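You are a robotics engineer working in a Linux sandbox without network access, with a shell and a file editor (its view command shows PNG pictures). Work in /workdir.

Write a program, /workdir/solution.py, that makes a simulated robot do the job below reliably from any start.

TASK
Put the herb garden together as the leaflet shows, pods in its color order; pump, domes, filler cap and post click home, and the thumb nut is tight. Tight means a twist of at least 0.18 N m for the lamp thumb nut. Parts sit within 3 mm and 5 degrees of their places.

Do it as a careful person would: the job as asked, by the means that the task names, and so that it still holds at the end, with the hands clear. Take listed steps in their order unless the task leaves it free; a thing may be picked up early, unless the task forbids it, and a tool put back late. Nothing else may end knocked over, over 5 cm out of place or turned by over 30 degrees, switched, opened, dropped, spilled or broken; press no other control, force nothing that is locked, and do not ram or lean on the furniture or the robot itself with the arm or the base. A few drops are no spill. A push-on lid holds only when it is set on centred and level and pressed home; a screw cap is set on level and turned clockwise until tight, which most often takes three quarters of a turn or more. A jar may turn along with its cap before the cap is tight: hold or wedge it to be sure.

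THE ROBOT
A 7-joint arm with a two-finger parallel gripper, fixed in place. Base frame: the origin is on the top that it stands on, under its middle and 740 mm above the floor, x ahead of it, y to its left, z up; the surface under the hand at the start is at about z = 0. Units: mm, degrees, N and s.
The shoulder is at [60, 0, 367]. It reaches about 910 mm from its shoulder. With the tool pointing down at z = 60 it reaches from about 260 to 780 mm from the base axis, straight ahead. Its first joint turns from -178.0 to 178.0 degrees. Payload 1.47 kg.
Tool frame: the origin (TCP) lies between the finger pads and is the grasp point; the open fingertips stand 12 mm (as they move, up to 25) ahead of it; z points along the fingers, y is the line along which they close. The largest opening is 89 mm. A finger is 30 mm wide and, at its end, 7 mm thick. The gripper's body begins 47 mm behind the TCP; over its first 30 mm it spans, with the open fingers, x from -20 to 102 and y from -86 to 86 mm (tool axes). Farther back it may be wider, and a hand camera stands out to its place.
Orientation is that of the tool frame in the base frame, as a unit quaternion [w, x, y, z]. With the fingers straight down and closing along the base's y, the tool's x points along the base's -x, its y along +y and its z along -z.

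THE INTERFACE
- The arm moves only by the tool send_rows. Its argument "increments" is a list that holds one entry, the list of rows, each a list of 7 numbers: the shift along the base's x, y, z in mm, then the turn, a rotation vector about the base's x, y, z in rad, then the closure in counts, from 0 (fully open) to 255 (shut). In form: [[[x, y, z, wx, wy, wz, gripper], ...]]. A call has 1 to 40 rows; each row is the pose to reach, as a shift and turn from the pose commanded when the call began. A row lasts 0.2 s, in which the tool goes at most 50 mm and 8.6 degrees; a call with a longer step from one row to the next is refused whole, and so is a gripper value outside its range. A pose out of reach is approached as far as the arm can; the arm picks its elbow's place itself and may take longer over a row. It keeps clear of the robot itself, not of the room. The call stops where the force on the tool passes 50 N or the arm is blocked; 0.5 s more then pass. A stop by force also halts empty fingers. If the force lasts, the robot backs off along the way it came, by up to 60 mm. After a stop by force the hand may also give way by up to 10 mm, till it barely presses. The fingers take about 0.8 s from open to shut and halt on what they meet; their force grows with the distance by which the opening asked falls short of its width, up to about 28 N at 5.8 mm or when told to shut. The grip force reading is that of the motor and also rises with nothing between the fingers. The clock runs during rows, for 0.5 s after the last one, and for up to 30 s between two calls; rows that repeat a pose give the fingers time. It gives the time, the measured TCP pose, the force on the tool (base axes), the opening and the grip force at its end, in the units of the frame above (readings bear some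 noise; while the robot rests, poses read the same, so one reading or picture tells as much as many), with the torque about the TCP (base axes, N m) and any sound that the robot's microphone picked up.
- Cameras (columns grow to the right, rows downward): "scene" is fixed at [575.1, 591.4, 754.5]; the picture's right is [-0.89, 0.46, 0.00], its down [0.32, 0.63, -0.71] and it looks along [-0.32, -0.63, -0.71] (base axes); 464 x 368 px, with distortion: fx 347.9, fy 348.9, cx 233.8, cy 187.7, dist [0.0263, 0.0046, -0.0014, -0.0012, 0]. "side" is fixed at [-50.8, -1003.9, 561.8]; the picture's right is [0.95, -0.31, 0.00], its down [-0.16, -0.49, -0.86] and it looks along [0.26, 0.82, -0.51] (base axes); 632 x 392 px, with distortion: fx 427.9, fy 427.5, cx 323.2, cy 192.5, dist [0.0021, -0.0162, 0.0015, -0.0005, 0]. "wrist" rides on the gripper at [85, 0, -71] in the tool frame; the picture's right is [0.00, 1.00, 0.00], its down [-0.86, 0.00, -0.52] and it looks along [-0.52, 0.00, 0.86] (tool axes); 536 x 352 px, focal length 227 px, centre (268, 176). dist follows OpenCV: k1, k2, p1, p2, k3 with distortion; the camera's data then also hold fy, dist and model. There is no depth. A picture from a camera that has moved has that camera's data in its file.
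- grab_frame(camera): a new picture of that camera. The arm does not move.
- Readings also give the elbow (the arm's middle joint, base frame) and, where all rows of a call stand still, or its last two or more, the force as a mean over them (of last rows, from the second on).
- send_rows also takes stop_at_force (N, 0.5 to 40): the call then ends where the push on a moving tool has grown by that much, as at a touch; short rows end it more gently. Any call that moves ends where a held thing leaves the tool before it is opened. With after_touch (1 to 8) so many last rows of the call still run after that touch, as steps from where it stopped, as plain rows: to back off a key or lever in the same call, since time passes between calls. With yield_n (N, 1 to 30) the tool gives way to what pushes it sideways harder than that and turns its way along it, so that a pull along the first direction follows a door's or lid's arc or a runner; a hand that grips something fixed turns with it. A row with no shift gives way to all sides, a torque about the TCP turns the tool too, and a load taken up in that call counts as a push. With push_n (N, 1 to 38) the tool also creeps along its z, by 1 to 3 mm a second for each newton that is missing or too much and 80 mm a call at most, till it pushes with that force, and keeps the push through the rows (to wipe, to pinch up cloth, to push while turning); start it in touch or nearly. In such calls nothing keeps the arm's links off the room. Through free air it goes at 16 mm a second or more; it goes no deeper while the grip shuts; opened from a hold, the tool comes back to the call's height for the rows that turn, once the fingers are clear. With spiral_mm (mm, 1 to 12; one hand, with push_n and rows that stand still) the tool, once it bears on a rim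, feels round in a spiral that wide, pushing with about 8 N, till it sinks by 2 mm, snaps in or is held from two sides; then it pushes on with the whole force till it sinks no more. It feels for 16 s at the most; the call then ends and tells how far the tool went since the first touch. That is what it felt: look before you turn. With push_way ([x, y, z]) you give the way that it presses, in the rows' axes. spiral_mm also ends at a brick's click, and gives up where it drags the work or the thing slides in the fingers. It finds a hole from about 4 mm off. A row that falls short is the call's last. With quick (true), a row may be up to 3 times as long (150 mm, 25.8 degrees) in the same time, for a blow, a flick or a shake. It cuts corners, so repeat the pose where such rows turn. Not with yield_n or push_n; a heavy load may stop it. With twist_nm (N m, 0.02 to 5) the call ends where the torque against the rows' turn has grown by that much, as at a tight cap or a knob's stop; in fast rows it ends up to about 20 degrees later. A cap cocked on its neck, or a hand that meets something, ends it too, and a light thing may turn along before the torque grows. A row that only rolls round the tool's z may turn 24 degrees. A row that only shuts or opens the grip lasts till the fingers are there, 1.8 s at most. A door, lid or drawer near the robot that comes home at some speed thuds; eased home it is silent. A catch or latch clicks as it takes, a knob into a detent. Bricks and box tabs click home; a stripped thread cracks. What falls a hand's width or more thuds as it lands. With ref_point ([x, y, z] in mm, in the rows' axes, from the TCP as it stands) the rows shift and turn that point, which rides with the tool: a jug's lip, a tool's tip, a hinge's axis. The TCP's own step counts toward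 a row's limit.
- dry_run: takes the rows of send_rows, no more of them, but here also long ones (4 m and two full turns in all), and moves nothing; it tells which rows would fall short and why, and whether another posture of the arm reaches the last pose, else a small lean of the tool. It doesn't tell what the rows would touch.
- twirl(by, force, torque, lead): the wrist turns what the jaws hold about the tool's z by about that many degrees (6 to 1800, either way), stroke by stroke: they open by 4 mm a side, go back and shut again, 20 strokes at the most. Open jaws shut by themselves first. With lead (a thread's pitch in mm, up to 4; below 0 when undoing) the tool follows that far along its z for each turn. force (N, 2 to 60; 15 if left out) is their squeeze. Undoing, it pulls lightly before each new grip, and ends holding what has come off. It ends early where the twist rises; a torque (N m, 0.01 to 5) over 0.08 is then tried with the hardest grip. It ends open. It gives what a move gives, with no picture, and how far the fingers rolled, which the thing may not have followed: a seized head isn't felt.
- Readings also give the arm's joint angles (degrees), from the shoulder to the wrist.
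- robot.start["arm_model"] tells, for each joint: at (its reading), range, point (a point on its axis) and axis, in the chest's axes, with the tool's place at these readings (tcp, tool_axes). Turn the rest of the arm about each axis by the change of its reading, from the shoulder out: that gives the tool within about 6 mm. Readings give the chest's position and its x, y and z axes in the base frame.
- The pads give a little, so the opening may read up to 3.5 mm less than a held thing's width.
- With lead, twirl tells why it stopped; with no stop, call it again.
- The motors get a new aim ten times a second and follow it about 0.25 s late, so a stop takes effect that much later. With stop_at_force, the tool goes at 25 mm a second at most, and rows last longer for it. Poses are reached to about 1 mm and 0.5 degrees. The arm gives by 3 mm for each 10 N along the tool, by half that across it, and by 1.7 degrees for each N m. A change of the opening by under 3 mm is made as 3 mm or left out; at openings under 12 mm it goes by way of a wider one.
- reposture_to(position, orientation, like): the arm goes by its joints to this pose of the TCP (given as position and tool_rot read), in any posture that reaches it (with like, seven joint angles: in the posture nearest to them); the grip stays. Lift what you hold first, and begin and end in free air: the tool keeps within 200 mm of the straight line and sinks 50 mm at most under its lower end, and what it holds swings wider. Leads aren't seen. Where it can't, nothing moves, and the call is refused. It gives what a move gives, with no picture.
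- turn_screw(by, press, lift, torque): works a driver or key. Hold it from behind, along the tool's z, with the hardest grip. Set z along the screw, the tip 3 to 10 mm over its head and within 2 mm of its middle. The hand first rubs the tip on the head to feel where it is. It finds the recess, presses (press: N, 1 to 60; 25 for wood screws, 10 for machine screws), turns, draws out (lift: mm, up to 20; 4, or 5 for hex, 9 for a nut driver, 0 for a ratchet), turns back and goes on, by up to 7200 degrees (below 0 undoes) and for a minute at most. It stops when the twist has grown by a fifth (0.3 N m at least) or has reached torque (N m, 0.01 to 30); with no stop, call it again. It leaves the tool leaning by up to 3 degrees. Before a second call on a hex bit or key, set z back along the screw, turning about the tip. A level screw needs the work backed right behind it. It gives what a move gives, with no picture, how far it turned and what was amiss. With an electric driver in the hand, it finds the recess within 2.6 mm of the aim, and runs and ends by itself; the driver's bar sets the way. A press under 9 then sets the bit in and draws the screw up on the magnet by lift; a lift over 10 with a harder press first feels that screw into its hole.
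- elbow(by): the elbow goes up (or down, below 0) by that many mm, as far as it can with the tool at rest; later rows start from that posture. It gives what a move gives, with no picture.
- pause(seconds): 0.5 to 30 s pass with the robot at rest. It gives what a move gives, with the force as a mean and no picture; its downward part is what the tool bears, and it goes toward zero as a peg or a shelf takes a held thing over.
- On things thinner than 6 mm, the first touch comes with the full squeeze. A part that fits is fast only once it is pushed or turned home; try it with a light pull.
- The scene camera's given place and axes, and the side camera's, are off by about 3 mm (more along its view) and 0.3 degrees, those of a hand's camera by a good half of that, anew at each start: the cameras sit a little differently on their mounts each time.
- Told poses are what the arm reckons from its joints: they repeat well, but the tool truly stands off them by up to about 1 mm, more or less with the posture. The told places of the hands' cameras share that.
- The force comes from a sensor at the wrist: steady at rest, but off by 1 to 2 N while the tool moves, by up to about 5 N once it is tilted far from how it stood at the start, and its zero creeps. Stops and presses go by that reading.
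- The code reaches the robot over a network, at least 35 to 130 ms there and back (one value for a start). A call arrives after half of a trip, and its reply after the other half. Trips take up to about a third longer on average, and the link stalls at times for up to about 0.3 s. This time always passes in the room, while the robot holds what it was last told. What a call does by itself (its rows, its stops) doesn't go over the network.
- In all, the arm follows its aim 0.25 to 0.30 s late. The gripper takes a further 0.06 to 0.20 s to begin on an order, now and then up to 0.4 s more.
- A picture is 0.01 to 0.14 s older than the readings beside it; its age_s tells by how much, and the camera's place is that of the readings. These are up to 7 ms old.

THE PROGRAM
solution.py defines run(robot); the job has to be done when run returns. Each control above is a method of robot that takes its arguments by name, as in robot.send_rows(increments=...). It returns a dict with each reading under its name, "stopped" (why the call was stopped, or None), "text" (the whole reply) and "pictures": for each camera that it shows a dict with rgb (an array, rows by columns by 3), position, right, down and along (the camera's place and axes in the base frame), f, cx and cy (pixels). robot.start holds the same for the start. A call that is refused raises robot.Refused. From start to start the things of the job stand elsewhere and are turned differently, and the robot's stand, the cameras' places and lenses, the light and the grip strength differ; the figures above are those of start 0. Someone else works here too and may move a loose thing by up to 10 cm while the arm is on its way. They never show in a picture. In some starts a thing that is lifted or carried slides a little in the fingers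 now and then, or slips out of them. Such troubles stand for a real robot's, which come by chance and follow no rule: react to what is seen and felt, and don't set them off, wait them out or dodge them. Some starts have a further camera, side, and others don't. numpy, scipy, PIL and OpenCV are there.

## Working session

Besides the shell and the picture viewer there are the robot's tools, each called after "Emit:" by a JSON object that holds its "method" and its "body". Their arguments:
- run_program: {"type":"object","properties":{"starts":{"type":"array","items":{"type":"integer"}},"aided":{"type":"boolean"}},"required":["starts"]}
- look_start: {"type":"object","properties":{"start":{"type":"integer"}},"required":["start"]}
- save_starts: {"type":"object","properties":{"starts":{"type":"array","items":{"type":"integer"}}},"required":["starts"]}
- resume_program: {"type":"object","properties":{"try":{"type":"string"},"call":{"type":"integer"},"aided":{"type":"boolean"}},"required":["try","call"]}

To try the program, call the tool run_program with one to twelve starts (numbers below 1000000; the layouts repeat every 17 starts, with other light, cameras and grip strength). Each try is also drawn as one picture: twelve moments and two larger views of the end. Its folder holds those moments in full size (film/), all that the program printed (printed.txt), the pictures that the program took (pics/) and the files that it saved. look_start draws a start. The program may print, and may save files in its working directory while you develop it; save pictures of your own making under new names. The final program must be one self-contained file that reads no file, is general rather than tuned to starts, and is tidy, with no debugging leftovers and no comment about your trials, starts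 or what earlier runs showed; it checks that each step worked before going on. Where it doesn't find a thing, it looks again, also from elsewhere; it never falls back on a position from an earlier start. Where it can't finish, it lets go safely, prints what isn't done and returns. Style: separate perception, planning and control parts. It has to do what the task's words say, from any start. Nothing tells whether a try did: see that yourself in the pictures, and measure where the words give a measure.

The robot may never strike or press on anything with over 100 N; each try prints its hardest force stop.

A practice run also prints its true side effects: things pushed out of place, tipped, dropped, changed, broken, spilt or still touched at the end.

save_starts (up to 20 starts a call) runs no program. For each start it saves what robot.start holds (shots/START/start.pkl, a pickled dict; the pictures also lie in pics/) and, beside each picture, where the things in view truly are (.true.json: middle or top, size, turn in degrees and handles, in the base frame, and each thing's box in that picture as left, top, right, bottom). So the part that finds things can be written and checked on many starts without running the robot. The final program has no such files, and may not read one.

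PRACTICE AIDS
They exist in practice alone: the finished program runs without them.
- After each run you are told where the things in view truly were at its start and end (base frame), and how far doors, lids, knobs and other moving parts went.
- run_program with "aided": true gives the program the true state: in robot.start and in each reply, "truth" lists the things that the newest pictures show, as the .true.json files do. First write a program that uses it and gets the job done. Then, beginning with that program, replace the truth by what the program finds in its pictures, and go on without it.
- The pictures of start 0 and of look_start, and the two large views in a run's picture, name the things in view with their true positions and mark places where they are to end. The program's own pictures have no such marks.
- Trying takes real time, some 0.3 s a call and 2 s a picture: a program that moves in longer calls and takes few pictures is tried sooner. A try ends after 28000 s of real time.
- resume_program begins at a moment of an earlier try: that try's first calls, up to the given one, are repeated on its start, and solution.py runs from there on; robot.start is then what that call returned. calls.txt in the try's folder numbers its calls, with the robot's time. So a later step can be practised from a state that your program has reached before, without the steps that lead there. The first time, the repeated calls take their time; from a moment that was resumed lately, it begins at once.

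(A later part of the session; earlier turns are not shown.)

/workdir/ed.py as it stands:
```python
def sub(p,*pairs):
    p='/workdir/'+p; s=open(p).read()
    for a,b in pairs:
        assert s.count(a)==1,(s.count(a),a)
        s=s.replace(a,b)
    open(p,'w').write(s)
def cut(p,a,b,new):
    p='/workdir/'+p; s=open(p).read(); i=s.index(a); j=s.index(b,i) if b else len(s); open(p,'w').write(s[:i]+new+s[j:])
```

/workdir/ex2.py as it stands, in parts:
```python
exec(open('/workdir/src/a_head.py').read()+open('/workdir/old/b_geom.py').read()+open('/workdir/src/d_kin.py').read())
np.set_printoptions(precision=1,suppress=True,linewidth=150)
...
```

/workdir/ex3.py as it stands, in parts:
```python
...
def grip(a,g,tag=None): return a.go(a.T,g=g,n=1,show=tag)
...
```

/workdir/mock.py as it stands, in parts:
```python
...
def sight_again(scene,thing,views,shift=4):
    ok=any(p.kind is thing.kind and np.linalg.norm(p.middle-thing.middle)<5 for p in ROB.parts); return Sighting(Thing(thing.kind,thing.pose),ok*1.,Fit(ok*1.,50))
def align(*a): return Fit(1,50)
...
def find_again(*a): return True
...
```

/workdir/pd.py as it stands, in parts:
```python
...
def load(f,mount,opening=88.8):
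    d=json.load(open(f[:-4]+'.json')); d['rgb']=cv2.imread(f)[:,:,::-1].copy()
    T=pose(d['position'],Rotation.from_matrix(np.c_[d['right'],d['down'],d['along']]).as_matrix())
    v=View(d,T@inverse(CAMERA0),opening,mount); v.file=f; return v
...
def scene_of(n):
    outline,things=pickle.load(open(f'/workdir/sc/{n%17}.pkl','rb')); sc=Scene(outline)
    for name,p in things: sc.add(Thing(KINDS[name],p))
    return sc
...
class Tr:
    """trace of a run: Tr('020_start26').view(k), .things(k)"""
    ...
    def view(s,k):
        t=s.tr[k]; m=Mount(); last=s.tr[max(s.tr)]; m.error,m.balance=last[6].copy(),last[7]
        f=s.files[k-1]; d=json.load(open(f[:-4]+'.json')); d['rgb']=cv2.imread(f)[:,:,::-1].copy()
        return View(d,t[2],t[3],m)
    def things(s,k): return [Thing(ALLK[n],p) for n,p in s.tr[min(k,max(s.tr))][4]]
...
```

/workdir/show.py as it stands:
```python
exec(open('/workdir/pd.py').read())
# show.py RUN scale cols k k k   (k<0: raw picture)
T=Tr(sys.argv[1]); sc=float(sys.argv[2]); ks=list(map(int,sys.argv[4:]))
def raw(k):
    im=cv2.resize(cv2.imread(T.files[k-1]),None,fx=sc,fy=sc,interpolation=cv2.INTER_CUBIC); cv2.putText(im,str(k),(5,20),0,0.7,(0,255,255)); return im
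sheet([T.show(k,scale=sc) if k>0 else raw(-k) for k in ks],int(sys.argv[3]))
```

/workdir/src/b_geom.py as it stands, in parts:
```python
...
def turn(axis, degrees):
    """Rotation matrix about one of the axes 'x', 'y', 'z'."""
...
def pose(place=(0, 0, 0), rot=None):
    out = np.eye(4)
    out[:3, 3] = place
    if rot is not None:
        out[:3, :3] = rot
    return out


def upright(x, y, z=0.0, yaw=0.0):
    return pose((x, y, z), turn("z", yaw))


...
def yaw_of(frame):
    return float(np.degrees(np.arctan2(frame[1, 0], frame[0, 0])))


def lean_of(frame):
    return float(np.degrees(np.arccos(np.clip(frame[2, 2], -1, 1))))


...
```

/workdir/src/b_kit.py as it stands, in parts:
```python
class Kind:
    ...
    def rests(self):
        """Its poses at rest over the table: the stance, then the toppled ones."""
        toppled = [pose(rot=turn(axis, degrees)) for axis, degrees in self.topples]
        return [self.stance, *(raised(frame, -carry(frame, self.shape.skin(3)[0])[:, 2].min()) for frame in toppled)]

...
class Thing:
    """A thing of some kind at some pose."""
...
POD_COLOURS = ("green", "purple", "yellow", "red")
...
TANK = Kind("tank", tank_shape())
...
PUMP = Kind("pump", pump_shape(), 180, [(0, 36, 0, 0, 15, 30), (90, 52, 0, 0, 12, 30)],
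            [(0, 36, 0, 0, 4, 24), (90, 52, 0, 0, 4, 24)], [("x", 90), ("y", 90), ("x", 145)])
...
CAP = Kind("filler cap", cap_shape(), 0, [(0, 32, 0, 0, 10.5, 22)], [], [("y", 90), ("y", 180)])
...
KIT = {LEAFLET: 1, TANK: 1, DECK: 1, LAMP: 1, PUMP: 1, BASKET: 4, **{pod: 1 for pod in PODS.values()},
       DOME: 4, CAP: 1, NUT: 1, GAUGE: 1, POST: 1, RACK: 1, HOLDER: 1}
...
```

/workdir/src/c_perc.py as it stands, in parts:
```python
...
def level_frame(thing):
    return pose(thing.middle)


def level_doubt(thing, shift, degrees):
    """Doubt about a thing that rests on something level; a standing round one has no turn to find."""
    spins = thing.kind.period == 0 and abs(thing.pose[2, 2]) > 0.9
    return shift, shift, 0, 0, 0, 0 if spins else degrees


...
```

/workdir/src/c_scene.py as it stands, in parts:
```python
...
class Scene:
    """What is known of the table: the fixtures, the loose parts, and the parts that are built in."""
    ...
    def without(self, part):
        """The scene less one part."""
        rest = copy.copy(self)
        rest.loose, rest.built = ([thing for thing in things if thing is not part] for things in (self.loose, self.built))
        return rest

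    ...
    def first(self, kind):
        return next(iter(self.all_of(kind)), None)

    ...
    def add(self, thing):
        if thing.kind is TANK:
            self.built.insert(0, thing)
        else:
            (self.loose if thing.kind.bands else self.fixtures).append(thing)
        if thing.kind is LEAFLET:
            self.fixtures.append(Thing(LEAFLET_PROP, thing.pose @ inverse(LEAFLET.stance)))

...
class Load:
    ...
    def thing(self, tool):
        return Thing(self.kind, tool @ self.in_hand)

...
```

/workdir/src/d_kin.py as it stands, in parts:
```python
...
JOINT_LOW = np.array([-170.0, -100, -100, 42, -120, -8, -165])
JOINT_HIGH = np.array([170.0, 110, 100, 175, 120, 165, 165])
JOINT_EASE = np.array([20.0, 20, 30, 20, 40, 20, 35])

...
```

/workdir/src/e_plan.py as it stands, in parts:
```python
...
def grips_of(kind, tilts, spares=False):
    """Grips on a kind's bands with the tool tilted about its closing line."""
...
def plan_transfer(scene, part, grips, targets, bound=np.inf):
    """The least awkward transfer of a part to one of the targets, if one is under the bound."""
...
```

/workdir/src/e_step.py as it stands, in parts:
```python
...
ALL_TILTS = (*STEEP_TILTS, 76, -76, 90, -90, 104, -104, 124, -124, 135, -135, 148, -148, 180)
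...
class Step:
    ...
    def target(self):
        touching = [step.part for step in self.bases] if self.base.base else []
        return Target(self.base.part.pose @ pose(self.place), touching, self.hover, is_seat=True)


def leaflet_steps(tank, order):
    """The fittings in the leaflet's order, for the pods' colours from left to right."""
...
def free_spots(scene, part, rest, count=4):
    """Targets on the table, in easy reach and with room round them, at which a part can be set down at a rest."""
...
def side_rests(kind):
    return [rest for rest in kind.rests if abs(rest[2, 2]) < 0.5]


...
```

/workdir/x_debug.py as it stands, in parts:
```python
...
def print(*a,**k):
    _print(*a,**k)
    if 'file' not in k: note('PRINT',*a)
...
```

```bash
cd /workdir && python3 show.py 026_start34 1.0 3 -20 -22 24 25 33 -34 && grep -v "^\[.*\]   \(feel\|garden\|sight\|slide\|grasp\|bear\|swing\)" runs/026_start40/log.txt | cut -c1-170 | sed -n 1,60p
```

```text
[  41  166] survey 14 pics lack [] ['green pod', 'purple pod', 'yellow pod', 'red pod'] mount [-1.45, -1.74, -4.28, -0.17, -0.04, -0.19]
[  41  172] plan pump ('1.1 tilt 0 at', [175.0, -407.0], '', 'lean 0')
[ 110  230]    reply snap None w 51.9 
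[ 114  234] plan deck ('1.4 tilt 12 at', [317.0, 77.0], '', 'lean 0')
[ 153  276] plan basket 1 ('1.1 tilt 12 at', [177.0, -498.0], '', 'lean 0')
[ 194  321] plan basket 2 ('0.9 tilt 12 at', [100.0, -266.0], '', 'lean 0')
[ 233  370] plan basket 3 ('0.2 tilt 0 at', [5.0, -627.0], '', 'lean 0')
[ 266  408] plan basket 4 ('0.0 tilt 0 at', [426.0, -586.0], '', 'lean 0')
[ 302  453] plan green pod ('1.1 tilt 12 at', [239.0, -588.0], '', 'lean 0')
[ 343  507] plan purple pod ('0.8 tilt 0 at', [88.0, -353.0], '', 'lean 0')
[ 385  557] plan yellow pod ('0.2 tilt 0 at', [122.0, -585.0], '', 'lean 0')
[ 419  596] plan red pod ('0.7 tilt 0 at', [238.0, -688.0], '', 'lean 0')
[ 452  643] plan dome 1 ('1.0 tilt 12 at', [349.0, 248.0], '', 'lean 0')
[ 494  708]    reply None stopped in row 8: it sank and bears again, or is held from two sides; the commanded pose is now the measured one w 46.7 
[ 494  708]   push 9 {'spiral_mm': 5} moved [ -0.8   2.5 -12.3] z123.3 F[-1. -0.  2.] w46.7 : it sank and bear
[ 505  739]  press dome 1
[ 523  776]    reply snap None w 0.0 
[ 526  782]   top 0.5 True
[ 526  785] plan dome 2 ('0.8 tilt 0 at', [527.0, 105.0], '', 'lean 0')
[ 532  790] PRINT dome 2: the part is not where it was
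[ 532  790]  look_for dome [526.6 105.   18.4]
[ 541  798]    cand pic 60 dome m0.85 s0.84 [450.  86.  18.] lean 0 True
[ 541  798]    cand pic 60 dome m0.88 s0.41 [453.  87.  18.] lean 180 False
[ 541  798]    cand pic 60 dome m0.98 s0.28 [452.  86.  24.] lean 89 False
[ 541  798]  looked; lack []
[ 541  801] plan dome 2 ('0.8 tilt 0 at', [450.0, 86.0], '', 'lean 0')
[ 580  871]    reply None stopped in row 8: it sank and bears again, or is held from two sides; the commanded pose is now the measured one w 46.7 
[ 580  871]   push 9 {'spiral_mm': 5} moved [ -5.3   2.  -12.5] z122.7 F[-0.  0.  1.] w46.7 : it sank and bear
[ 585  882]  press dome 2
[ 609  930]    reply snap None w 0.0 
[ 612  934]   top 0.2 True
[ 612  935] plan dome 3 ('0.6 tilt 0 at', [265.0, 200.0], '', 'lean 0')
[ 656  998]  press dome 3
[ 672 1029]    reply snap None w 0.0 
[ 674 1034]   top 0.3 True
[ 674 1035] plan dome 4 ('0.8 tilt 12 at', [174.0, 205.0], '', 'lean 0')
[ 719 1100]  press dome 4
[ 736 1137]    reply snap None w 0.0 
[ 739 1143]   top 0.5 True
[ 739 1148] plan gauge ('1.5 tilt 22 at', [411.0, -476.0], '', 'lean 0')
[ 794 1230] plan filler cap ('0.1 tilt 0 at', [250.0, -464.0], '', 'lean 0')
[ 829 1286]    reply snap None w 31.6 
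[ 833 1292] plan post ('0.0 tilt 0 at', [422.0, -412.0], '', 'lean 0')
[ 878 1368]   push 9 {'spiral_mm': 5} moved [-0.3  4.6 -1.4] z255.4 F[-2. -3.  7.] w20.0 
[ 878 1371] PRINT post: the part stops 35 mm above its seat
[ 906 1432]  press post
[ 926 1480]    reply snap None w 0.0 
[ 929 1486]   top 0.5 True
[ 929 1486] plan lamp ('0.6 tilt 0 at', [433.0, -182.0], '', 'lean 0')
[ 965 1532] plan thumb nut ('1.3 tilt 0 at', [254.0, -402.0], '', 'lean 0')
[ 997 1571]   push 4 {} moved [ 0.   0.  -0.2] z287.5 F[-2.  1.  3.] w29.9 
[1049 1679]   twirl z283.0 F[-0.  0. -0.] w44.7  [-65. -32.  29. 150.  18.  58. 105.] 720.0 [-0.02, -0.01, 0.0]
[1063 1694]   top 5.0 False
[1113 1784]   twirl z275.1 F[-0.  0.  0.] w44.4  [-74. -34.  38. 150.  25.  59. 159.] 720.0 [-0.03, -0.01, 0.0]
[1128 1801]   top 2.4 False
[1181 1905]   twirl z272.2 F[-0.  0. -0.] w44.4  [-62. -29.  28. 151.  16.  57.  76.] 720.0 [-0.02, -0.03, 0.0]
[1194 1922]   top 0.1 False
[1214 1954]    reply None the twist at the wrist rose to the torque asked for w 44.4 
[1214 1954]   twirl z272.1 F[-0.  0. -0.] w44.4  wrist rose to the [-26. -26.  -7. 151.  -4.  55.   8.] 1.0 [-0.03, -0.04, 0.0]
[1226 1969]   top 0.1 True
```

View /workdir/v/s.png

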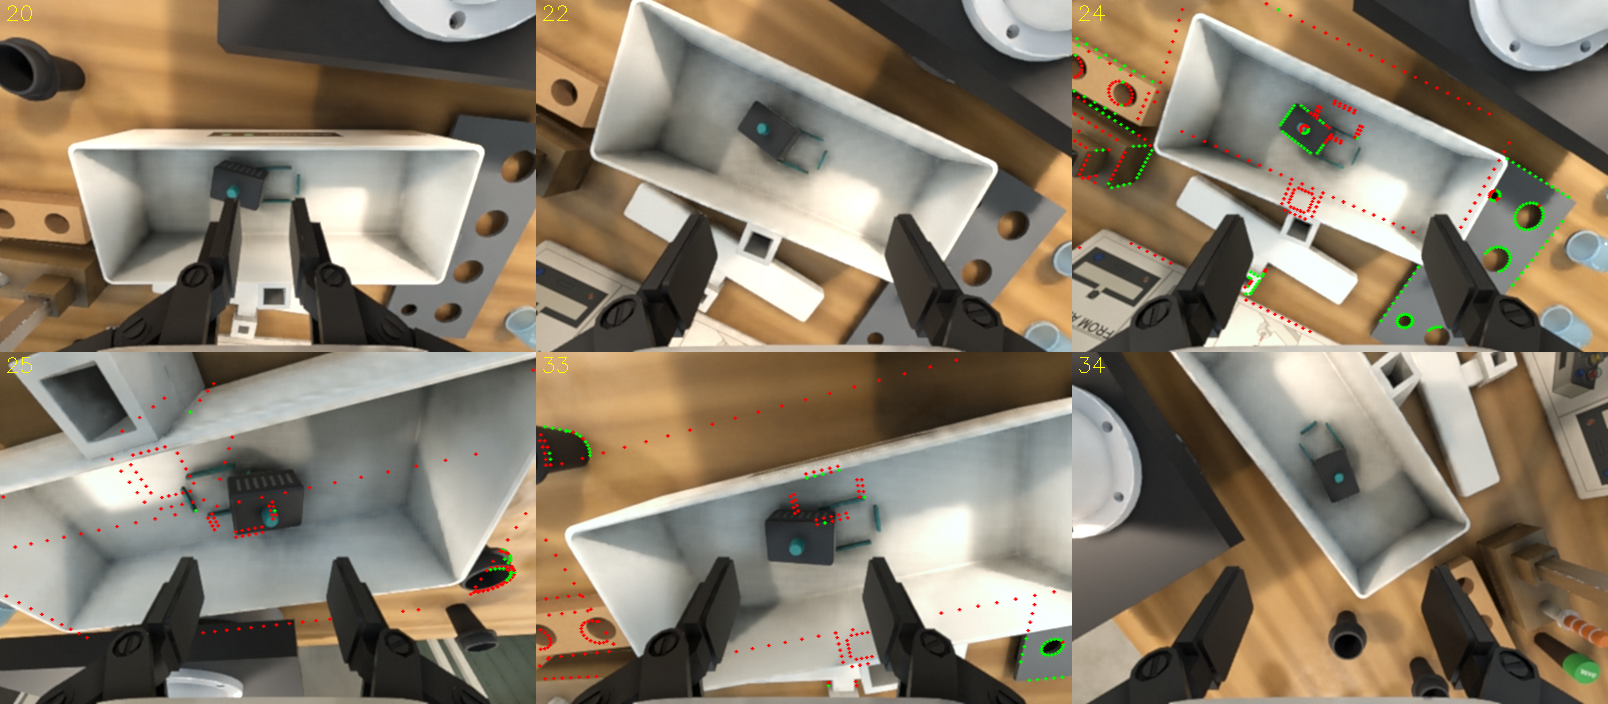

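```bash
cd /workdir && awk '/plan dome 1/,/press dome 2/' runs/026_start40/log.txt | cut -c1-150; awk '/plan post/,/plan lamp/' runs/026_start40/log.txt | cut -c1-190
```

```text
[ 452  643] plan dome 1 ('1.0 tilt 12 at', [349.0, 248.0], '', 'lean 0')
[ 464  653]   sight pic 54 dome m0.59 s0.70 n91 d [ 0.1 -0. ] 0.0
[ 470  657]   feel True off [ 0.3 -0.3 -0.1] z28.6 F[-0. -0.  0.] w63.2 
[ 474  660]   grasp z28.6 F[ 0. -0.  0.] w45.5 
[ 479  668]   slide [ 0.3  0.4 -0.2] [ 0.2 -0.5 -0. ] s0.78 n47
[ 479  669]   garden pic 56 True s0.46 n437 tank [0.6 0.7] -0.3 base [0.5 0.1]
[ 484  675]   feel True off [ 0.2 -0.1  0.1] z150.9 F[0. 0. 0.] w46.7 
[ 488  683]   feel False off [ 0.  -0.4 14.8] z135.6 F[ 0. -0.  0.] w46.7 : the force on the
[ 494  708]    reply None stopped in row 8: it sank and bears again, or is held from two sides; the commanded pose is now the measured one w 46.7 
[ 494  708]   push 9 {'spiral_mm': 5} moved [ -0.8   2.5 -12.3] z123.3 F[-1. -0.  2.] w46.7 : it sank and bear
[ 502  734]   bear 8.0 k11.4 moved [0.3 0.  0.1] [[-1,0,4],[-1,0,3],[-1,0,4],[-2,-1,6],[-1,1,6],[0,0,6],[0,0,6],[0,0,6],[0,-1,8],[0,0,0]]
[ 505  738]   garden pic 57 True s0.45 n483 tank [0.1 0.6] -0.0 base [0.1 0.6]
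[ 505  739]   sight pic 57 dome m-0.30 s0.69 n67 d [0.8 1.6] 0.0
[ 505  739]  press dome 1
[ 516  751]   feel False off [ 0.7 -0.3  6.7] z161.3 F[-0.  0.  1.] w0.0 : the force on the
[ 523  776]    reply snap None w 0.0 
[ 524  780]   bear 40.0 k12.6 moved [-0.8  0.6 -1.2] [[-1,0,3],[0,-1,3],[-1,1,5],[-1,-1,6],[-1,0,8],[-1,0,8],[-1,0,9],[0,0,10],[-3,-1,12],[0,-1,2]]
[ 526  782]   top 0.5 True
[ 526  785] plan dome 2 ('0.8 tilt 0 at', [527.0, 105.0], '', 'lean 0')
[ 532  790]   sight pic 58 dome m-0.07 s0.06 n89 d [-0.6  0.7] 0.0
[ 532  790] PRINT dome 2: the part is not where it was
[ 532  790]  look_for dome [526.6 105.   18.4]
[ 541  798]    cand pic 60 dome m0.85 s0.84 [450.  86.  18.] lean 0 True
[ 541  798]    cand pic 60 dome m0.88 s0.41 [453.  87.  18.] lean 180 False
[ 541  798]    cand pic 60 dome m0.98 s0.28 [452.  86.  24.] lean 89 False
[ 541  798]  looked; lack []
[ 541  801] plan dome 2 ('0.8 tilt 0 at', [450.0, 86.0], '', 'lean 0')
[ 547  806]   sight pic 61 dome m0.65 s0.67 n89 d [-0.9 -0.2] 0.0
[ 552  809]   feel True off [ 0.1  0.3 -0.4] z28.7 F[0. 0. 0.] w62.9 
[ 556  813]   grasp z28.7 F[ 0. -0.  0.] w45.5 
[ 560  819]   swing off [-8.  0.  8.  0. -1. -0.  1.]
[ 562  822]   slide [0.6 0.7 0.2] [ 1.1  0.5 -0. ] s0.57 n58
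[ 562  823]   garden pic 63 True s0.42 n306 tank [-0.3 -0.9] 0.1 base [ 0.7 -0.4]
[ 566  828]   feel True off [-0.3 -0.1  0.2] z150.7 F[ 0. -0. -0.] w46.7 
[ 572  838]   feel False off [ 0.4 -0.2 14.7] z135.2 F[ 0. -0. -0.] w46.7 : the force on the
[ 580  871]    reply None stopped in row 8: it sank and bears again, or is held from two sides; the commanded pose is now the measured one w 46.7 
[ 580  871]   push 9 {'spiral_mm': 5} moved [ -5.3   2.  -12.5] z122.7 F[-0.  0.  1.] w46.7 : it sank and bear
[ 582  877]   bear 8.0 k9.5 moved [ 0.4 -0.7 -0.1] [[-2,1,8],[0,0,3]]
[ 585  882]   garden pic 64 True s0.46 n398 tank [-1.9  0.1] 0.1 base [-1.9  0.1]
[ 585  882]   sight pic 64 dome m-0.30 s0.71 n67 d [-1.7 -0.9] 0.0
[ 585  882]  press dome 2
[ 833 1292] plan post ('0.0 tilt 0 at', [422.0, -412.0], '', 'lean 0')
[ 840 1297]   sight pic 80 post m0.17 s0.57 n75 d [ 0.1 -0.9] 0.2
[ 845 1301]   feel True off [-0.4 -0.1  0.3] z211.3 F[0. 0. 0.] w36.5 
[ 848 1303]   grasp z210.9 F[0. 0. 0.] w20.0 
[ 853 1310]   slide [ 5.4 -1.2 -0.4] [-0.3 -1.8 -0. ] s0.63 n57
[ 853 1310]   garden pic 82 True s0.51 n488 tank [ 1.8 -0.9] -0.6 base [ 1.8 -0.9]
[ 856 1314]   feel True off [-0.1 -0.4 -0.2] z259.2 F[-0.  0. -1.] w20.0 
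[ 860 1322]   feel False off [ 0.8  0.2 39.1] z256.8 F[-0. -0.  0.] w20.0 : the force on the
[ 878 1368]   push 9 {'spiral_mm': 5} moved [-0.3  4.6 -1.4] z255.4 F[-2. -3.  7.] w20.0 
[ 878 1371] PRINT post: the part stops 35 mm above its seat
[ 884 1379]   slide [-0.8  4.2  1. ] [1.2 0.3 0. ] s0.73 n57
[ 884 1379]   garden pic 83 True s0.55 n459 tank [-0.7 -0. ] 0.2 base [-0.7 -0. ]
[ 887 1383]   feel True off [ 0.2 -0.4  0.5] z258.5 F[ 0.  0. -1.] w20.0 
[ 894 1399]   feel False off [-0.1 -0.2  4.4] z220.7 F[-1.  0.  0.] w20.0 : the force on the
[ 903 1427]   bear 22.0 k5.7 moved [0.4 0.4 0.1] [[-2,0,3],[-2,0,4],[-2,1,7],[-2,1,8],[-3,0,12],[-3,2,15],[-3,1,16],[-3,2,18],[-3,1,18],[-4,2,20],[-1,-1,1]]
[ 906 1432]   garden pic 84 True s0.58 n549 tank [-0.3  0. ] 0.1 base [-0.3  0. ]
[ 906 1432]   sight pic 84 post m0.15 s0.68 n73 d [-0.1  0.1] 1.2
[ 906 1432]  press post
[ 915 1443]   feel False off [-0.2 -1.   6.6] z280.2 F[0. 0. 1.] w0.0 : the force on the
[ 926 1480]    reply snap None w 0.0 
[ 928 1484]   bear 40.0 k5.7 moved [ 0.2  1.6 -1.1] [[0,0,2],[0,0,4],[0,0,6],[0,0,10],[0,0,11],[0,0,13],[0,0,14],[0,0,16],[0,0,18],[0,0,21],[0,0,23],[0,0,24],[0,0,25],[-2,2,27],[0,0,1]]
[ 929 1486]   top 0.5 True
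[ 929 1486] plan lamp ('0.6 tilt 0 at', [433.0, -182.0], '', 'lean 0')
```

```bash
cd /workdir && grep -H "push 9" runs/026_start{35,39,43}/log.txt | cut -c6-130; for s in 35 39 40 43; do echo $s; awk '/plan /{n=$0; sub(/.*plan /,"",n); sub(/ \(.*/,"",n)} /garden pic/{g=$0} /sight pic/{ if (prev ~ /garden pic/) {m=$0; sub(/.*sight pic [0-9]* /,"",m); sub(/ d .*/,"",m); printf "%s; ", m} } {prev=$0}' runs/026_start$s/log.txt; echo; done; grep -h "bear" runs/026_start{35,43}/log.txt | cut -c12-170
```

```text
026_start35/log.txt:[ 655  951]   push 9 {'spiral_mm': 5} moved [  1.1   0.8 -14.9] z120.7 F[-0.  0.  1.] w45.6 : it sank and
026_start35/log.txt:[ 859 1299]   push 9 {'spiral_mm': 5} moved [ -4.4   1.2 -35.4] z221.5 F[0. 0. 2.] w20.0 : it sank and be
026_start39/log.txt:[ 703 1041]   push 9 {'spiral_mm': 5} moved [ -2.4   0.  -17.2] z118.7 F[ 0. -1.  2.] w45.3 : it sank and
026_start43/log.txt:[ 839 1270]   push 9 {'spiral_mm': 5} moved [ -3.4   3.4 -35.3] z221.8 F[ 0. -1. -1.] w19.9 : it sank and
35
deck m0.91 s0.72 n152; basket m-0.30 s0.74 n99; basket m-0.30 s0.75 n99; basket m-0.30 s0.74 n99; basket m-0.30 s0.80 n104; green pod m-0.30 s0.82 n38; purple pod m-0.30 s0.86 n38; yellow pod m-0.30 s0.77 n34; red pod m-0.30 s0.83 n38; dome m-0.30 s0.64 n66; dome m-0.30 s0.70 n67; dome m-0.30 s0.58 n78; dome m-0.30 s0.51 n67; gauge m-0.30 s0.50 n77; post m0.12 s0.62 n73; lamp m0.89 s0.87 n42; 
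39
deck m0.94 s0.76 n154; basket m-0.30 s0.71 n99; basket m-0.30 s0.67 n99; basket m-0.30 s0.71 n98; basket m-0.30 s0.77 n108; green pod m-0.30 s0.81 n38; purple pod m-0.30 s0.79 n38; yellow pod m-0.30 s0.82 n38; red pod m-0.30 s0.86 n38; dome m-0.30 s0.71 n67; dome m-0.30 s0.67 n67; dome m-0.30 s0.67 n67; dome m-0.30 s0.59 n66; gauge m-0.30 s0.54 n77; lamp m0.92 s0.77 n42; 
40
deck m0.95 s0.72 n145; basket m-0.30 s0.55 n97; basket m-0.30 s0.52 n97; basket m-0.30 s0.68 n98; basket m-0.30 s0.66 n98; green pod m-0.30 s0.72 n38; purple pod m-0.30 s0.66 n38; yellow pod m-0.30 s0.73 n38; red pod m-0.30 s0.83 n38; dome m-0.30 s0.69 n67; dome m-0.30 s0.71 n67; dome m-0.30 s0.66 n66; dome m-0.30 s0.63 n85; gauge m-0.30 s0.51 n77; post m0.15 s0.68 n73; lamp m0.93 s0.80 n41; 
43
deck m1.07 s0.76 n145; basket m-0.30 s0.67 n99; basket m-0.30 s0.63 n98; basket m-0.30 s0.62 n98; basket m-0.30 s0.72 n104; green pod m-0.30 s0.70 n38; purple pod m-0.30 s0.63 n38; yellow pod m-0.30 s0.57 n38; red pod m-0.30 s0.76 n38; dome m-0.30 s0.72 n83; dome m-0.30 s0.69 n83; dome m-0.30 s0.63 n81; dome m-0.30 s0.66 n84; gauge m-0.30 s0.59 n73; filler cap m0.96 s0.56 n72; lamp m0.79 s0.66 n42; 
   bear 22.0 k5.1 moved [-0.4 -0.4 -1.3] [[-1,0,3],[-2,0,6],[-2,0,11],[-3,0,14],[-4,0,17],[-4,1,18],[0,2,0]]
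   bear 8.0 k6.9 moved [0.  0.1 0. ] [[-1,0,3],[-2,-1,6],[-2,-1,6],[-1,-2,6],[-2,-1,8],[-1,0,1]]
   bear 40.0 k6.9 moved [-0.4 -0.7 -1.1] [[-1,0,3],[-2,0,6],[-2,0,8],[-3,0,10],[-4,-1,13],[-3,-1,15],[-2,-3,17],[-3,-2,19],[-4,-2,22],[-4,-2,23],[-2,-1,22],[-3
   bear 8.0 k5.3 moved [ 0.  -0.2 -0.1] [[0,0,3],[-1,0,5],[-2,0,8],[0,0,1]]
   bear 40.0 k5.3 moved [ 0.2  0.  -1.1] [[-1,0,3],[-1,0,7],[-2,0,10],[-2,0,11],[-1,-1,13],[-2,0,16],[-4,0,20],[-2,0,21],[-3,1,24],[-2,0,25],[-3,-1,28],[0,0,1]
    reply None stopped in row 8: it sank and bears again, or is held from two sides; the commanded pose is now the measured one w 45.6 
   push 9 {'spiral_mm': 5} moved [  1.1   0.8 -14.9] z120.7 F[-0.  0.  1.] w45.6 : it sank and bear
   bear 8.0 k3.9 moved [0. 0. 0.] []
   bear 40.0 k4.0 moved [-0.3  0.7 -0.8] [[-2,0,5],[-1,-1,7],[-3,0,11],[-4,-1,15],[-5,0,18],[0,0,1]]
   bear 8.0 k2.9 moved [1.1 0.  0. ] [[-1,1,5],[0,1,6],[-1,0,8],[-1,0,1]]
   bear 40.0 k3.0 moved [ 0.   0.2 -1.2] [[-2,0,5],[-2,1,8],[-5,0,15],[-6,1,18],[-6,1,22],[-6,0,24],[-7,2,28],[-1,0,1]]
   bear 22.0 k3.4 moved [-0.4  0.5 -1.7] [[-2,1,5],[-3,2,9],[-5,3,14],[-5,2,18],[-6,4,21],[-2,1,3]]
    reply None stopped in row 8: it sank and bears again, or is held from two sides; the commanded pose is now the measured one w 20.0 
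   push 9 {'spiral_mm': 5} moved [ -4.4   1.2 -35.4] z221.5 F[0. 0. 2.] w20.0 : it sank and bear
   bear 22.0 k3.6 moved [ 1.1  1.  -0.1] [[-1,0,5],[-1,0,6],[-2,0,10],[-3,0,14],[-2,0,17],[-2,0,18],[-2,0,20],[0,0,1]]
   bear 40.0 k3.6 moved [ 0.  -1.4 -1.4] [[0,0,4],[0,0,7],[0,0,10],[0,0,13],[0,0,16],[0,0,18],[0,0,21],[-3,-1,26],[0,1,1]]
   bear 22.0 k6.1 moved [0. 0. 0.] []
   bear 8.0 k5.9 moved [-0.3  0.3 -0.6] [[0,0,3],[-1,0,6],[-1,0,5],[0,0,7],[0,0,2]]
   bear 40.0 k5.9 moved [ 0.3  0.4 -0.9] [[0,0,3],[0,1,6],[0,1,7],[1,2,11],[1,2,14],[1,2,16],[0,1,17],[0,2,20],[0,2,19],[-1,0,1]]
   bear 8.0 k7.0 moved [ 0.4 -0.5 -0.5] [[0,0,3],[0,1,6],[1,1,5],[1,0,6],[1,0,5],[0,1,8],[0,0,3]]
   bear 40.0 k7.0 moved [-0.8  0.6 -1.2] [[1,0,3],[0,1,5],[-1,1,8],[-1,2,10],[0,1,12],[0,2,14],[-1,2,15],[0,0,2]]
   bear 8.0 k7.4 moved [-0.2 -0.4 -0.1] [[0,-1,3],[0,1,6],[0,0,5],[0,0,5],[0,0,5],[0,0,8],[0,0,3]]
   bear 40.0 k7.4 moved [ 0.6  0.7 -1.4] [[0,0,3],[0,1,6],[1,1,8],[0,1,10],[0,2,13],[0,1,14],[0,1,14],[2,1,15],[-1,0,4]]
   bear 8.0 k6.9 moved [-1.   0.   0.1] [[0,0,3],[-1,0,6],[-1,0,6],[0,0,6],[-1,2,10],[0,0,2]]
   bear 40.0 k6.9 moved [-0.3  0.3 -1.4] [[0,0,3],[-2,0,6],[1,1,8],[-1,1,10],[-1,2,13],[0,2,15],[0,3,15],[0,0,2]]
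   bear 22.0 k4.9 moved [-0.1  0.  -0.1] [[0,1,3],[-1,3,9],[-2,4,12],[-2,3,13],[-2,5,18],[-1,5,20],[-3,4,20],[-1,4,21],[0,0,2]]
   bear 40.0 k4.8 moved [-0.1  0.4 -1.1] [[0,0,3],[0,1,7],[-1,1,10],[-1,2,12],[-1,3,17],[-1,4,19],[-1,4,23],[-2,5,25],[0,-1,1]]
    reply None stopped in row 8: it sank and bears again, or is held from two sides; the commanded pose is now the measured one w 19.9 
   push 9 {'spiral_mm': 5} moved [ -3.4   3.4 -35.3] z221.8 F[ 0. -1. -1.] w19.9 : it sank and bear
   bear 22.0 k11.8 moved [ 2.  -1.1 -1.7] [[1,0,-1],[0,0,0],[0,0,2],[1,0,1],[1,0,2],[0,0,4],[0,0,5],[0,1,6],[0,1,7],[3,1,7],[2,1,10],[2,1,11],[2,1,12],[0,1,12]
```

```bash
cd /workdir && for s in 35 39 43; do awk '/plan post/,/plan lamp/' runs/026_start$s/log.txt | grep "plan post\|slide\|garden\|push\|sight\|feel False" | cut -c12-150; done;  for s in 35 39; do grep -B6 "push 9" runs/026_start$s/log.txt | head -7| cut -c12-150; done; python3 show.py 026_start40 1.5 2 81 82 83 84
```

```text
 plan post ('0.0 tilt 0 at', [679.0, -107.0], '', 'lean 0')
   sight pic 80 post m0.24 s0.67 n75 d [ 0.4 -0.2] 0.6
   slide [-2.  -1.5 -1.3] [-0.1  0.3 -0. ] s0.80 n55
   garden pic 82 True s0.61 n497 tank [0.1 0.5] 0.1 base [0.1 0.5]
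   feel False off [ 0.8 -0.  38.2] z256.9 F[-1.  0.  1.] w20.0 : the force on the
   push 9 {'spiral_mm': 5} moved [ -4.4   1.2 -35.4] z221.5 F[0. 0. 2.] w20.0 : it sank and bear
   garden pic 83 True s0.60 n590 tank [0.3 0.2] -0.1 base [0.3 0.2]
   sight pic 83 post m0.12 s0.62 n73 d [-1.6 -1.8] 0.1
   feel False off [0.2 1.3 6.6] z280.2 F[-0.  0.  1.] w0.0 : the force on the
 plan post ('0.0 tilt 0 at', [693.0, -90.0], '', 'lean 0')
   sight pic 80 post m0.17 s0.69 n75 d [-0.5 -0.4] 1.2
   slide [0. 0. 0.] [0. 0. 0.] s0.79 n57
   garden pic 82 True s0.63 n459 tank [0.3 0.9] 0.0 base [0.3 0.9]
   feel False off [0.  0.1 4.8] z222.9 F[-0. -1.  1.] w20.1 : the force on the
 plan post ('0.8 tilt 0 at', [434.0, -453.0], '', 'lean 0')
   sight pic 82 post m0.32 s0.61 n75 d [ 1.2 -0.1] -0.1
   slide [-0.5  3.9  0.1] [1.4 0.2 0.1] s0.71 n52
   garden pic 84 True s0.50 n402 tank [-0.9 -1.5] 0.5 base [-0.9 -1.5]
   feel False off [-0.   0.3 39.6] z257.1 F[-0.  0.  1.] w19.9 : the force on the
   push 9 {'spiral_mm': 5} moved [ -3.4   3.4 -35.3] z221.8 F[ 0. -1. -1.] w19.9 : it sank and bear
   swing off [-29.  -0.  29.  -0.  -1.   0.   0.]
   slide [0. 0. 0.] [0. 0. 0.] s0.77 n56
   garden pic 67 True s0.44 n333 tank [ 0.6 -1.1] -0.0 base [-0.3 -1.2]
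   feel True off [-0.2  0.2 -0. ] z151.0 F[-0.  0.  0.] w46.0 
   feel False off [ 0.2  0.2 14.6] z135.6 F[-0.  0.  1.] w46.0 : the force on the
    reply None stopped in row 8: it sank and bears again, or is held from two sides; the commanded pose is now the measured one w 45.6 
   push 9 {'spiral_mm': 5} moved [  1.1   0.8 -14.9] z120.7 F[-0.  0.  1.] w45.6 : it sank and bear
   grasp z29.2 F[ 0. -1.  0.] w45.6 
   slide [-0.4 -0.2  0.3] [0.4 0.3 0. ] s0.80 n61
   garden pic 71 True s0.63 n228 tank [-0.3  0.1] 0.4 base [-0.1  0.5]
   feel True off [ 0.1  0.8 -0.8] z150.1 F[ 0. -1.  0.] w46.5 
   feel False off [ 0.1 -0.1 15. ] z135.9 F[ 0. -1.  1.] w46.5 : the force on the
    reply None stopped in row 8: it sank and bears again, or is held from two sides; the commanded pose is now the measured one w 45.3 
   push 9 {'spiral_mm': 5} moved [ -2.4   0.  -17.2] z118.7 F[ 0. -1.  2.] w45.3 : it sank and bear
```

View /workdir/v/s.png

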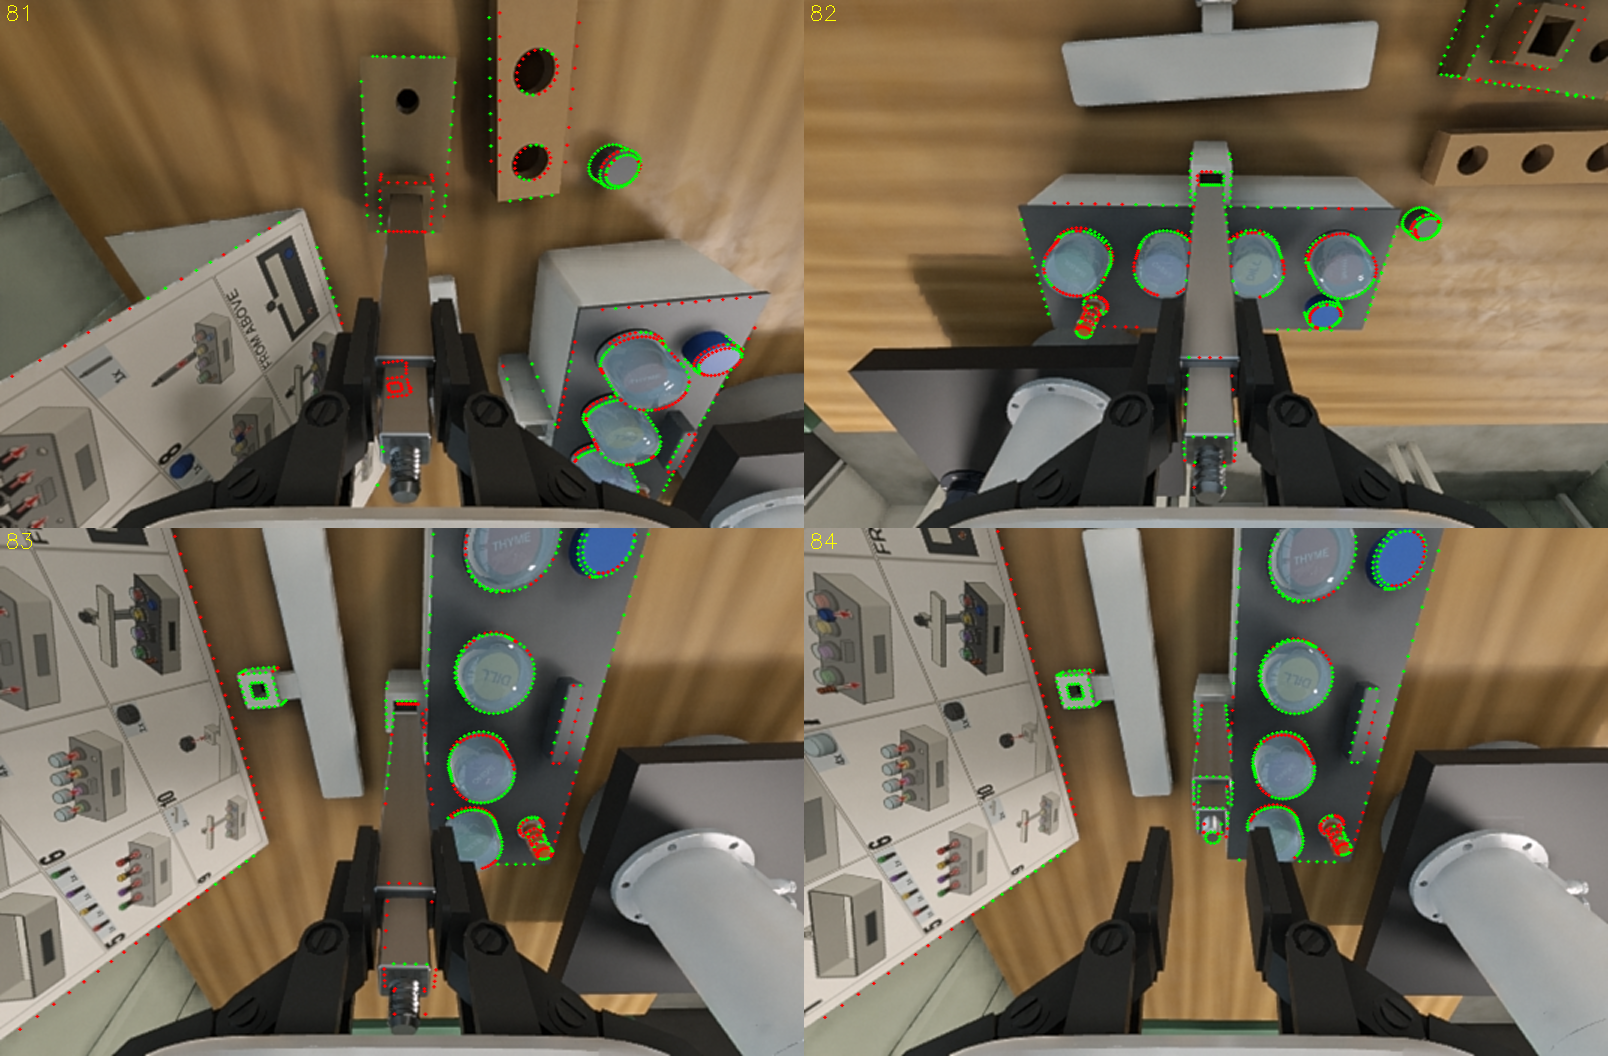

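```bash
cd /workdir && python3 - <<'E'
from ed import *
sub('src/d_kin.py',("JOINT_HIGH = np.array([170.0, 110, 100, 175, 120, 165, 165])","JOINT_HIGH = np.array([170.0, 110, 100, 179.5, 120, 165, 165])"),
("JOINT_EASE = np.array([20.0, 20, 30, 20, 40, 20, 35])","JOINT_EASE = np.array([20.0, 20, 30, 25, 40, 20, 35])"))
E
cat >> pd.py <<'E'
def scene_at(T,k):
    outline,_=pickle.load(open(T.d+'/scene.pkl','rb')); sc=Scene(outline)
    for t in T.things(k):
        if t.kind in KIT: sc.add(t)
    return sc
E
cat > t34.py <<'E'
exec(open('/workdir/pd.py').read())
T=Tr('026_start34')
for ks in ([20],[21,22],[23,24],[25]):
    sc=scene_at(T,19); t0=time.time(); r=find_again(sc,sc.built,[T.view(k) for k in ks]); print(ks,r,sc.built[0].middle,yaw_of(sc.built[0].pose),time.time()-t0)
views=[T.view(k) for k in (23,24)]
for v in ([23,24],[21,22],[26,27]):
  views=[T.view(k) for k in v]
  p=Thing(PUMP,pose((255,-119,11),turn('z',82)))
  print(align([p],views,sc.blinds,level_frame(p),level_doubt(p,4,8)).support,p.middle,yaw_of(p.pose))
  print(align([p],views,sc.blinds,level_frame(p),(3,3,6,8,8,4)).support,p.middle,yaw_of(p.pose),lean_of(p.pose))
  for k in (25,30,33):
    s=sight_again(sc,p,[T.view(k)]); print('  ',k,round(s.match,2),round(s.fit.support,2),s.thing.middle-p.middle)
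print([t for t in T.tr[24][8] if 'pump' in t['name']])
E
python3 t34.py
cat > t9.py <<'E'
exec(open('/workdir/pd.py').read())
sc=scene_of(9); steps=leaflet_steps(sc.first(TANK),POD_COLOURS)
for s in steps[:15]:
    sc.loose.remove(next(p for p in sc.loose if p.kind is s.kind)); s.part=Thing(s.kind,s.target.pose); sc.built.append(s.part)
step=steps[15]; cap=sc.first(CAP); cap.pose=upright(184,-471)@CAP.rests[2]
G=grips_of(CAP,ALL_TILTS,True); print(sorted({round(180-lean_of(g.frame)) for g in G}))
for rest in side_rests(CAP):
    for spot in free_spots(sc,cap,rest,2)[:4]:
        t0=time.time(); tr=plan_transfer(sc,cap,G,[spot]); print(spot.pose[:3,3],tr and (tr.strain,180-lean_of(tr.grip.frame)),time.time()-t0)
        lying=Thing(CAP,spot.pose); print('  on',[ (lambda t:t and round(t.strain,1))(plan(sc.without(cap),lying,step,9)) for plan in (to_seat,to_stand)])
E
python3 t9.py
```

```text
[20] True [276.94 -77.67  43.65] -83.9722152729634 2.1484758853912354
[21, 22] True [276.96 -77.58  43.65] -84.02683185093429 3.9981768131256104
[23, 24] True [277.05 -77.77  43.65] -83.98339830044165 4.001816987991333
[25] True [277.25 -77.97  43.65] -84.14479499047046 1.903531789779663
0.6188804700993679 [ 254.95 -118.77   31.  ] 82.37673442284765
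0.6353202806414725 [ 255.09 -118.67   30.9 ] 82.51702237891104 1.6762289796208814
   25 0.44 0.27 [-3.31 -0.03  0.  ]
   30 0.41 0.28 [-3.85  0.52  0.  ]
   33 0.54 0.43 [ 0.04 -0.05  0.  ]
0.609200522800949 [ 253.55 -117.91   31.  ] 82.78422435797135
0.6252532679052947 [ 253.93 -117.67   31.1 ] 83.11791920227864 3.3859601532475794
   25 0.41 0.25 [-2.99 -0.67  0.  ]
   30 0.41 0.32 [-2.67 -0.5   0.  ]
   33 0.52 0.4 [ 3.87 -1.23  0.  ]
0.5521799964053583 [ 254.64 -118.9    31.  ] 83.09163800738723
0.6787658423562972 [ 254.03 -117.58   36.14] 83.21505175297396 11.290247125487793
   25 0.21 0.46 [ 0.53 -0.45 -0.  ]
   30 0.19 0.51 [-0.14  0.   -0.  ]
   33 0.41 0.64 [-0.19 -0.15 -0.  ]
[{'name': 'water pump', 'centre': [255.0, -119.0, 36.0], 'size': [52.0, 36.0, 40.0], 'yaw': 84.0, 'tilt': 11, 'foot_top_z': [11.0, 61.0]}]
[0, 12, 22, 32, 45, 56, 76, 90, 104, 124, 135, 148, 180]
[ 196.  -471.2   16. ] None 2.713338613510132
  on [None, np.float64(3.6)]
[ 192.49 -462.71   16.  ] None 2.718235969543457
  on [None, np.float64(3.4)]
[ 184.  -459.2   16. ] None 2.689210891723633
  on [None, np.float64(3.4)]
[ 175.51 -462.71   16.  ] None 2.7039709091186523
  on [None, None]
```

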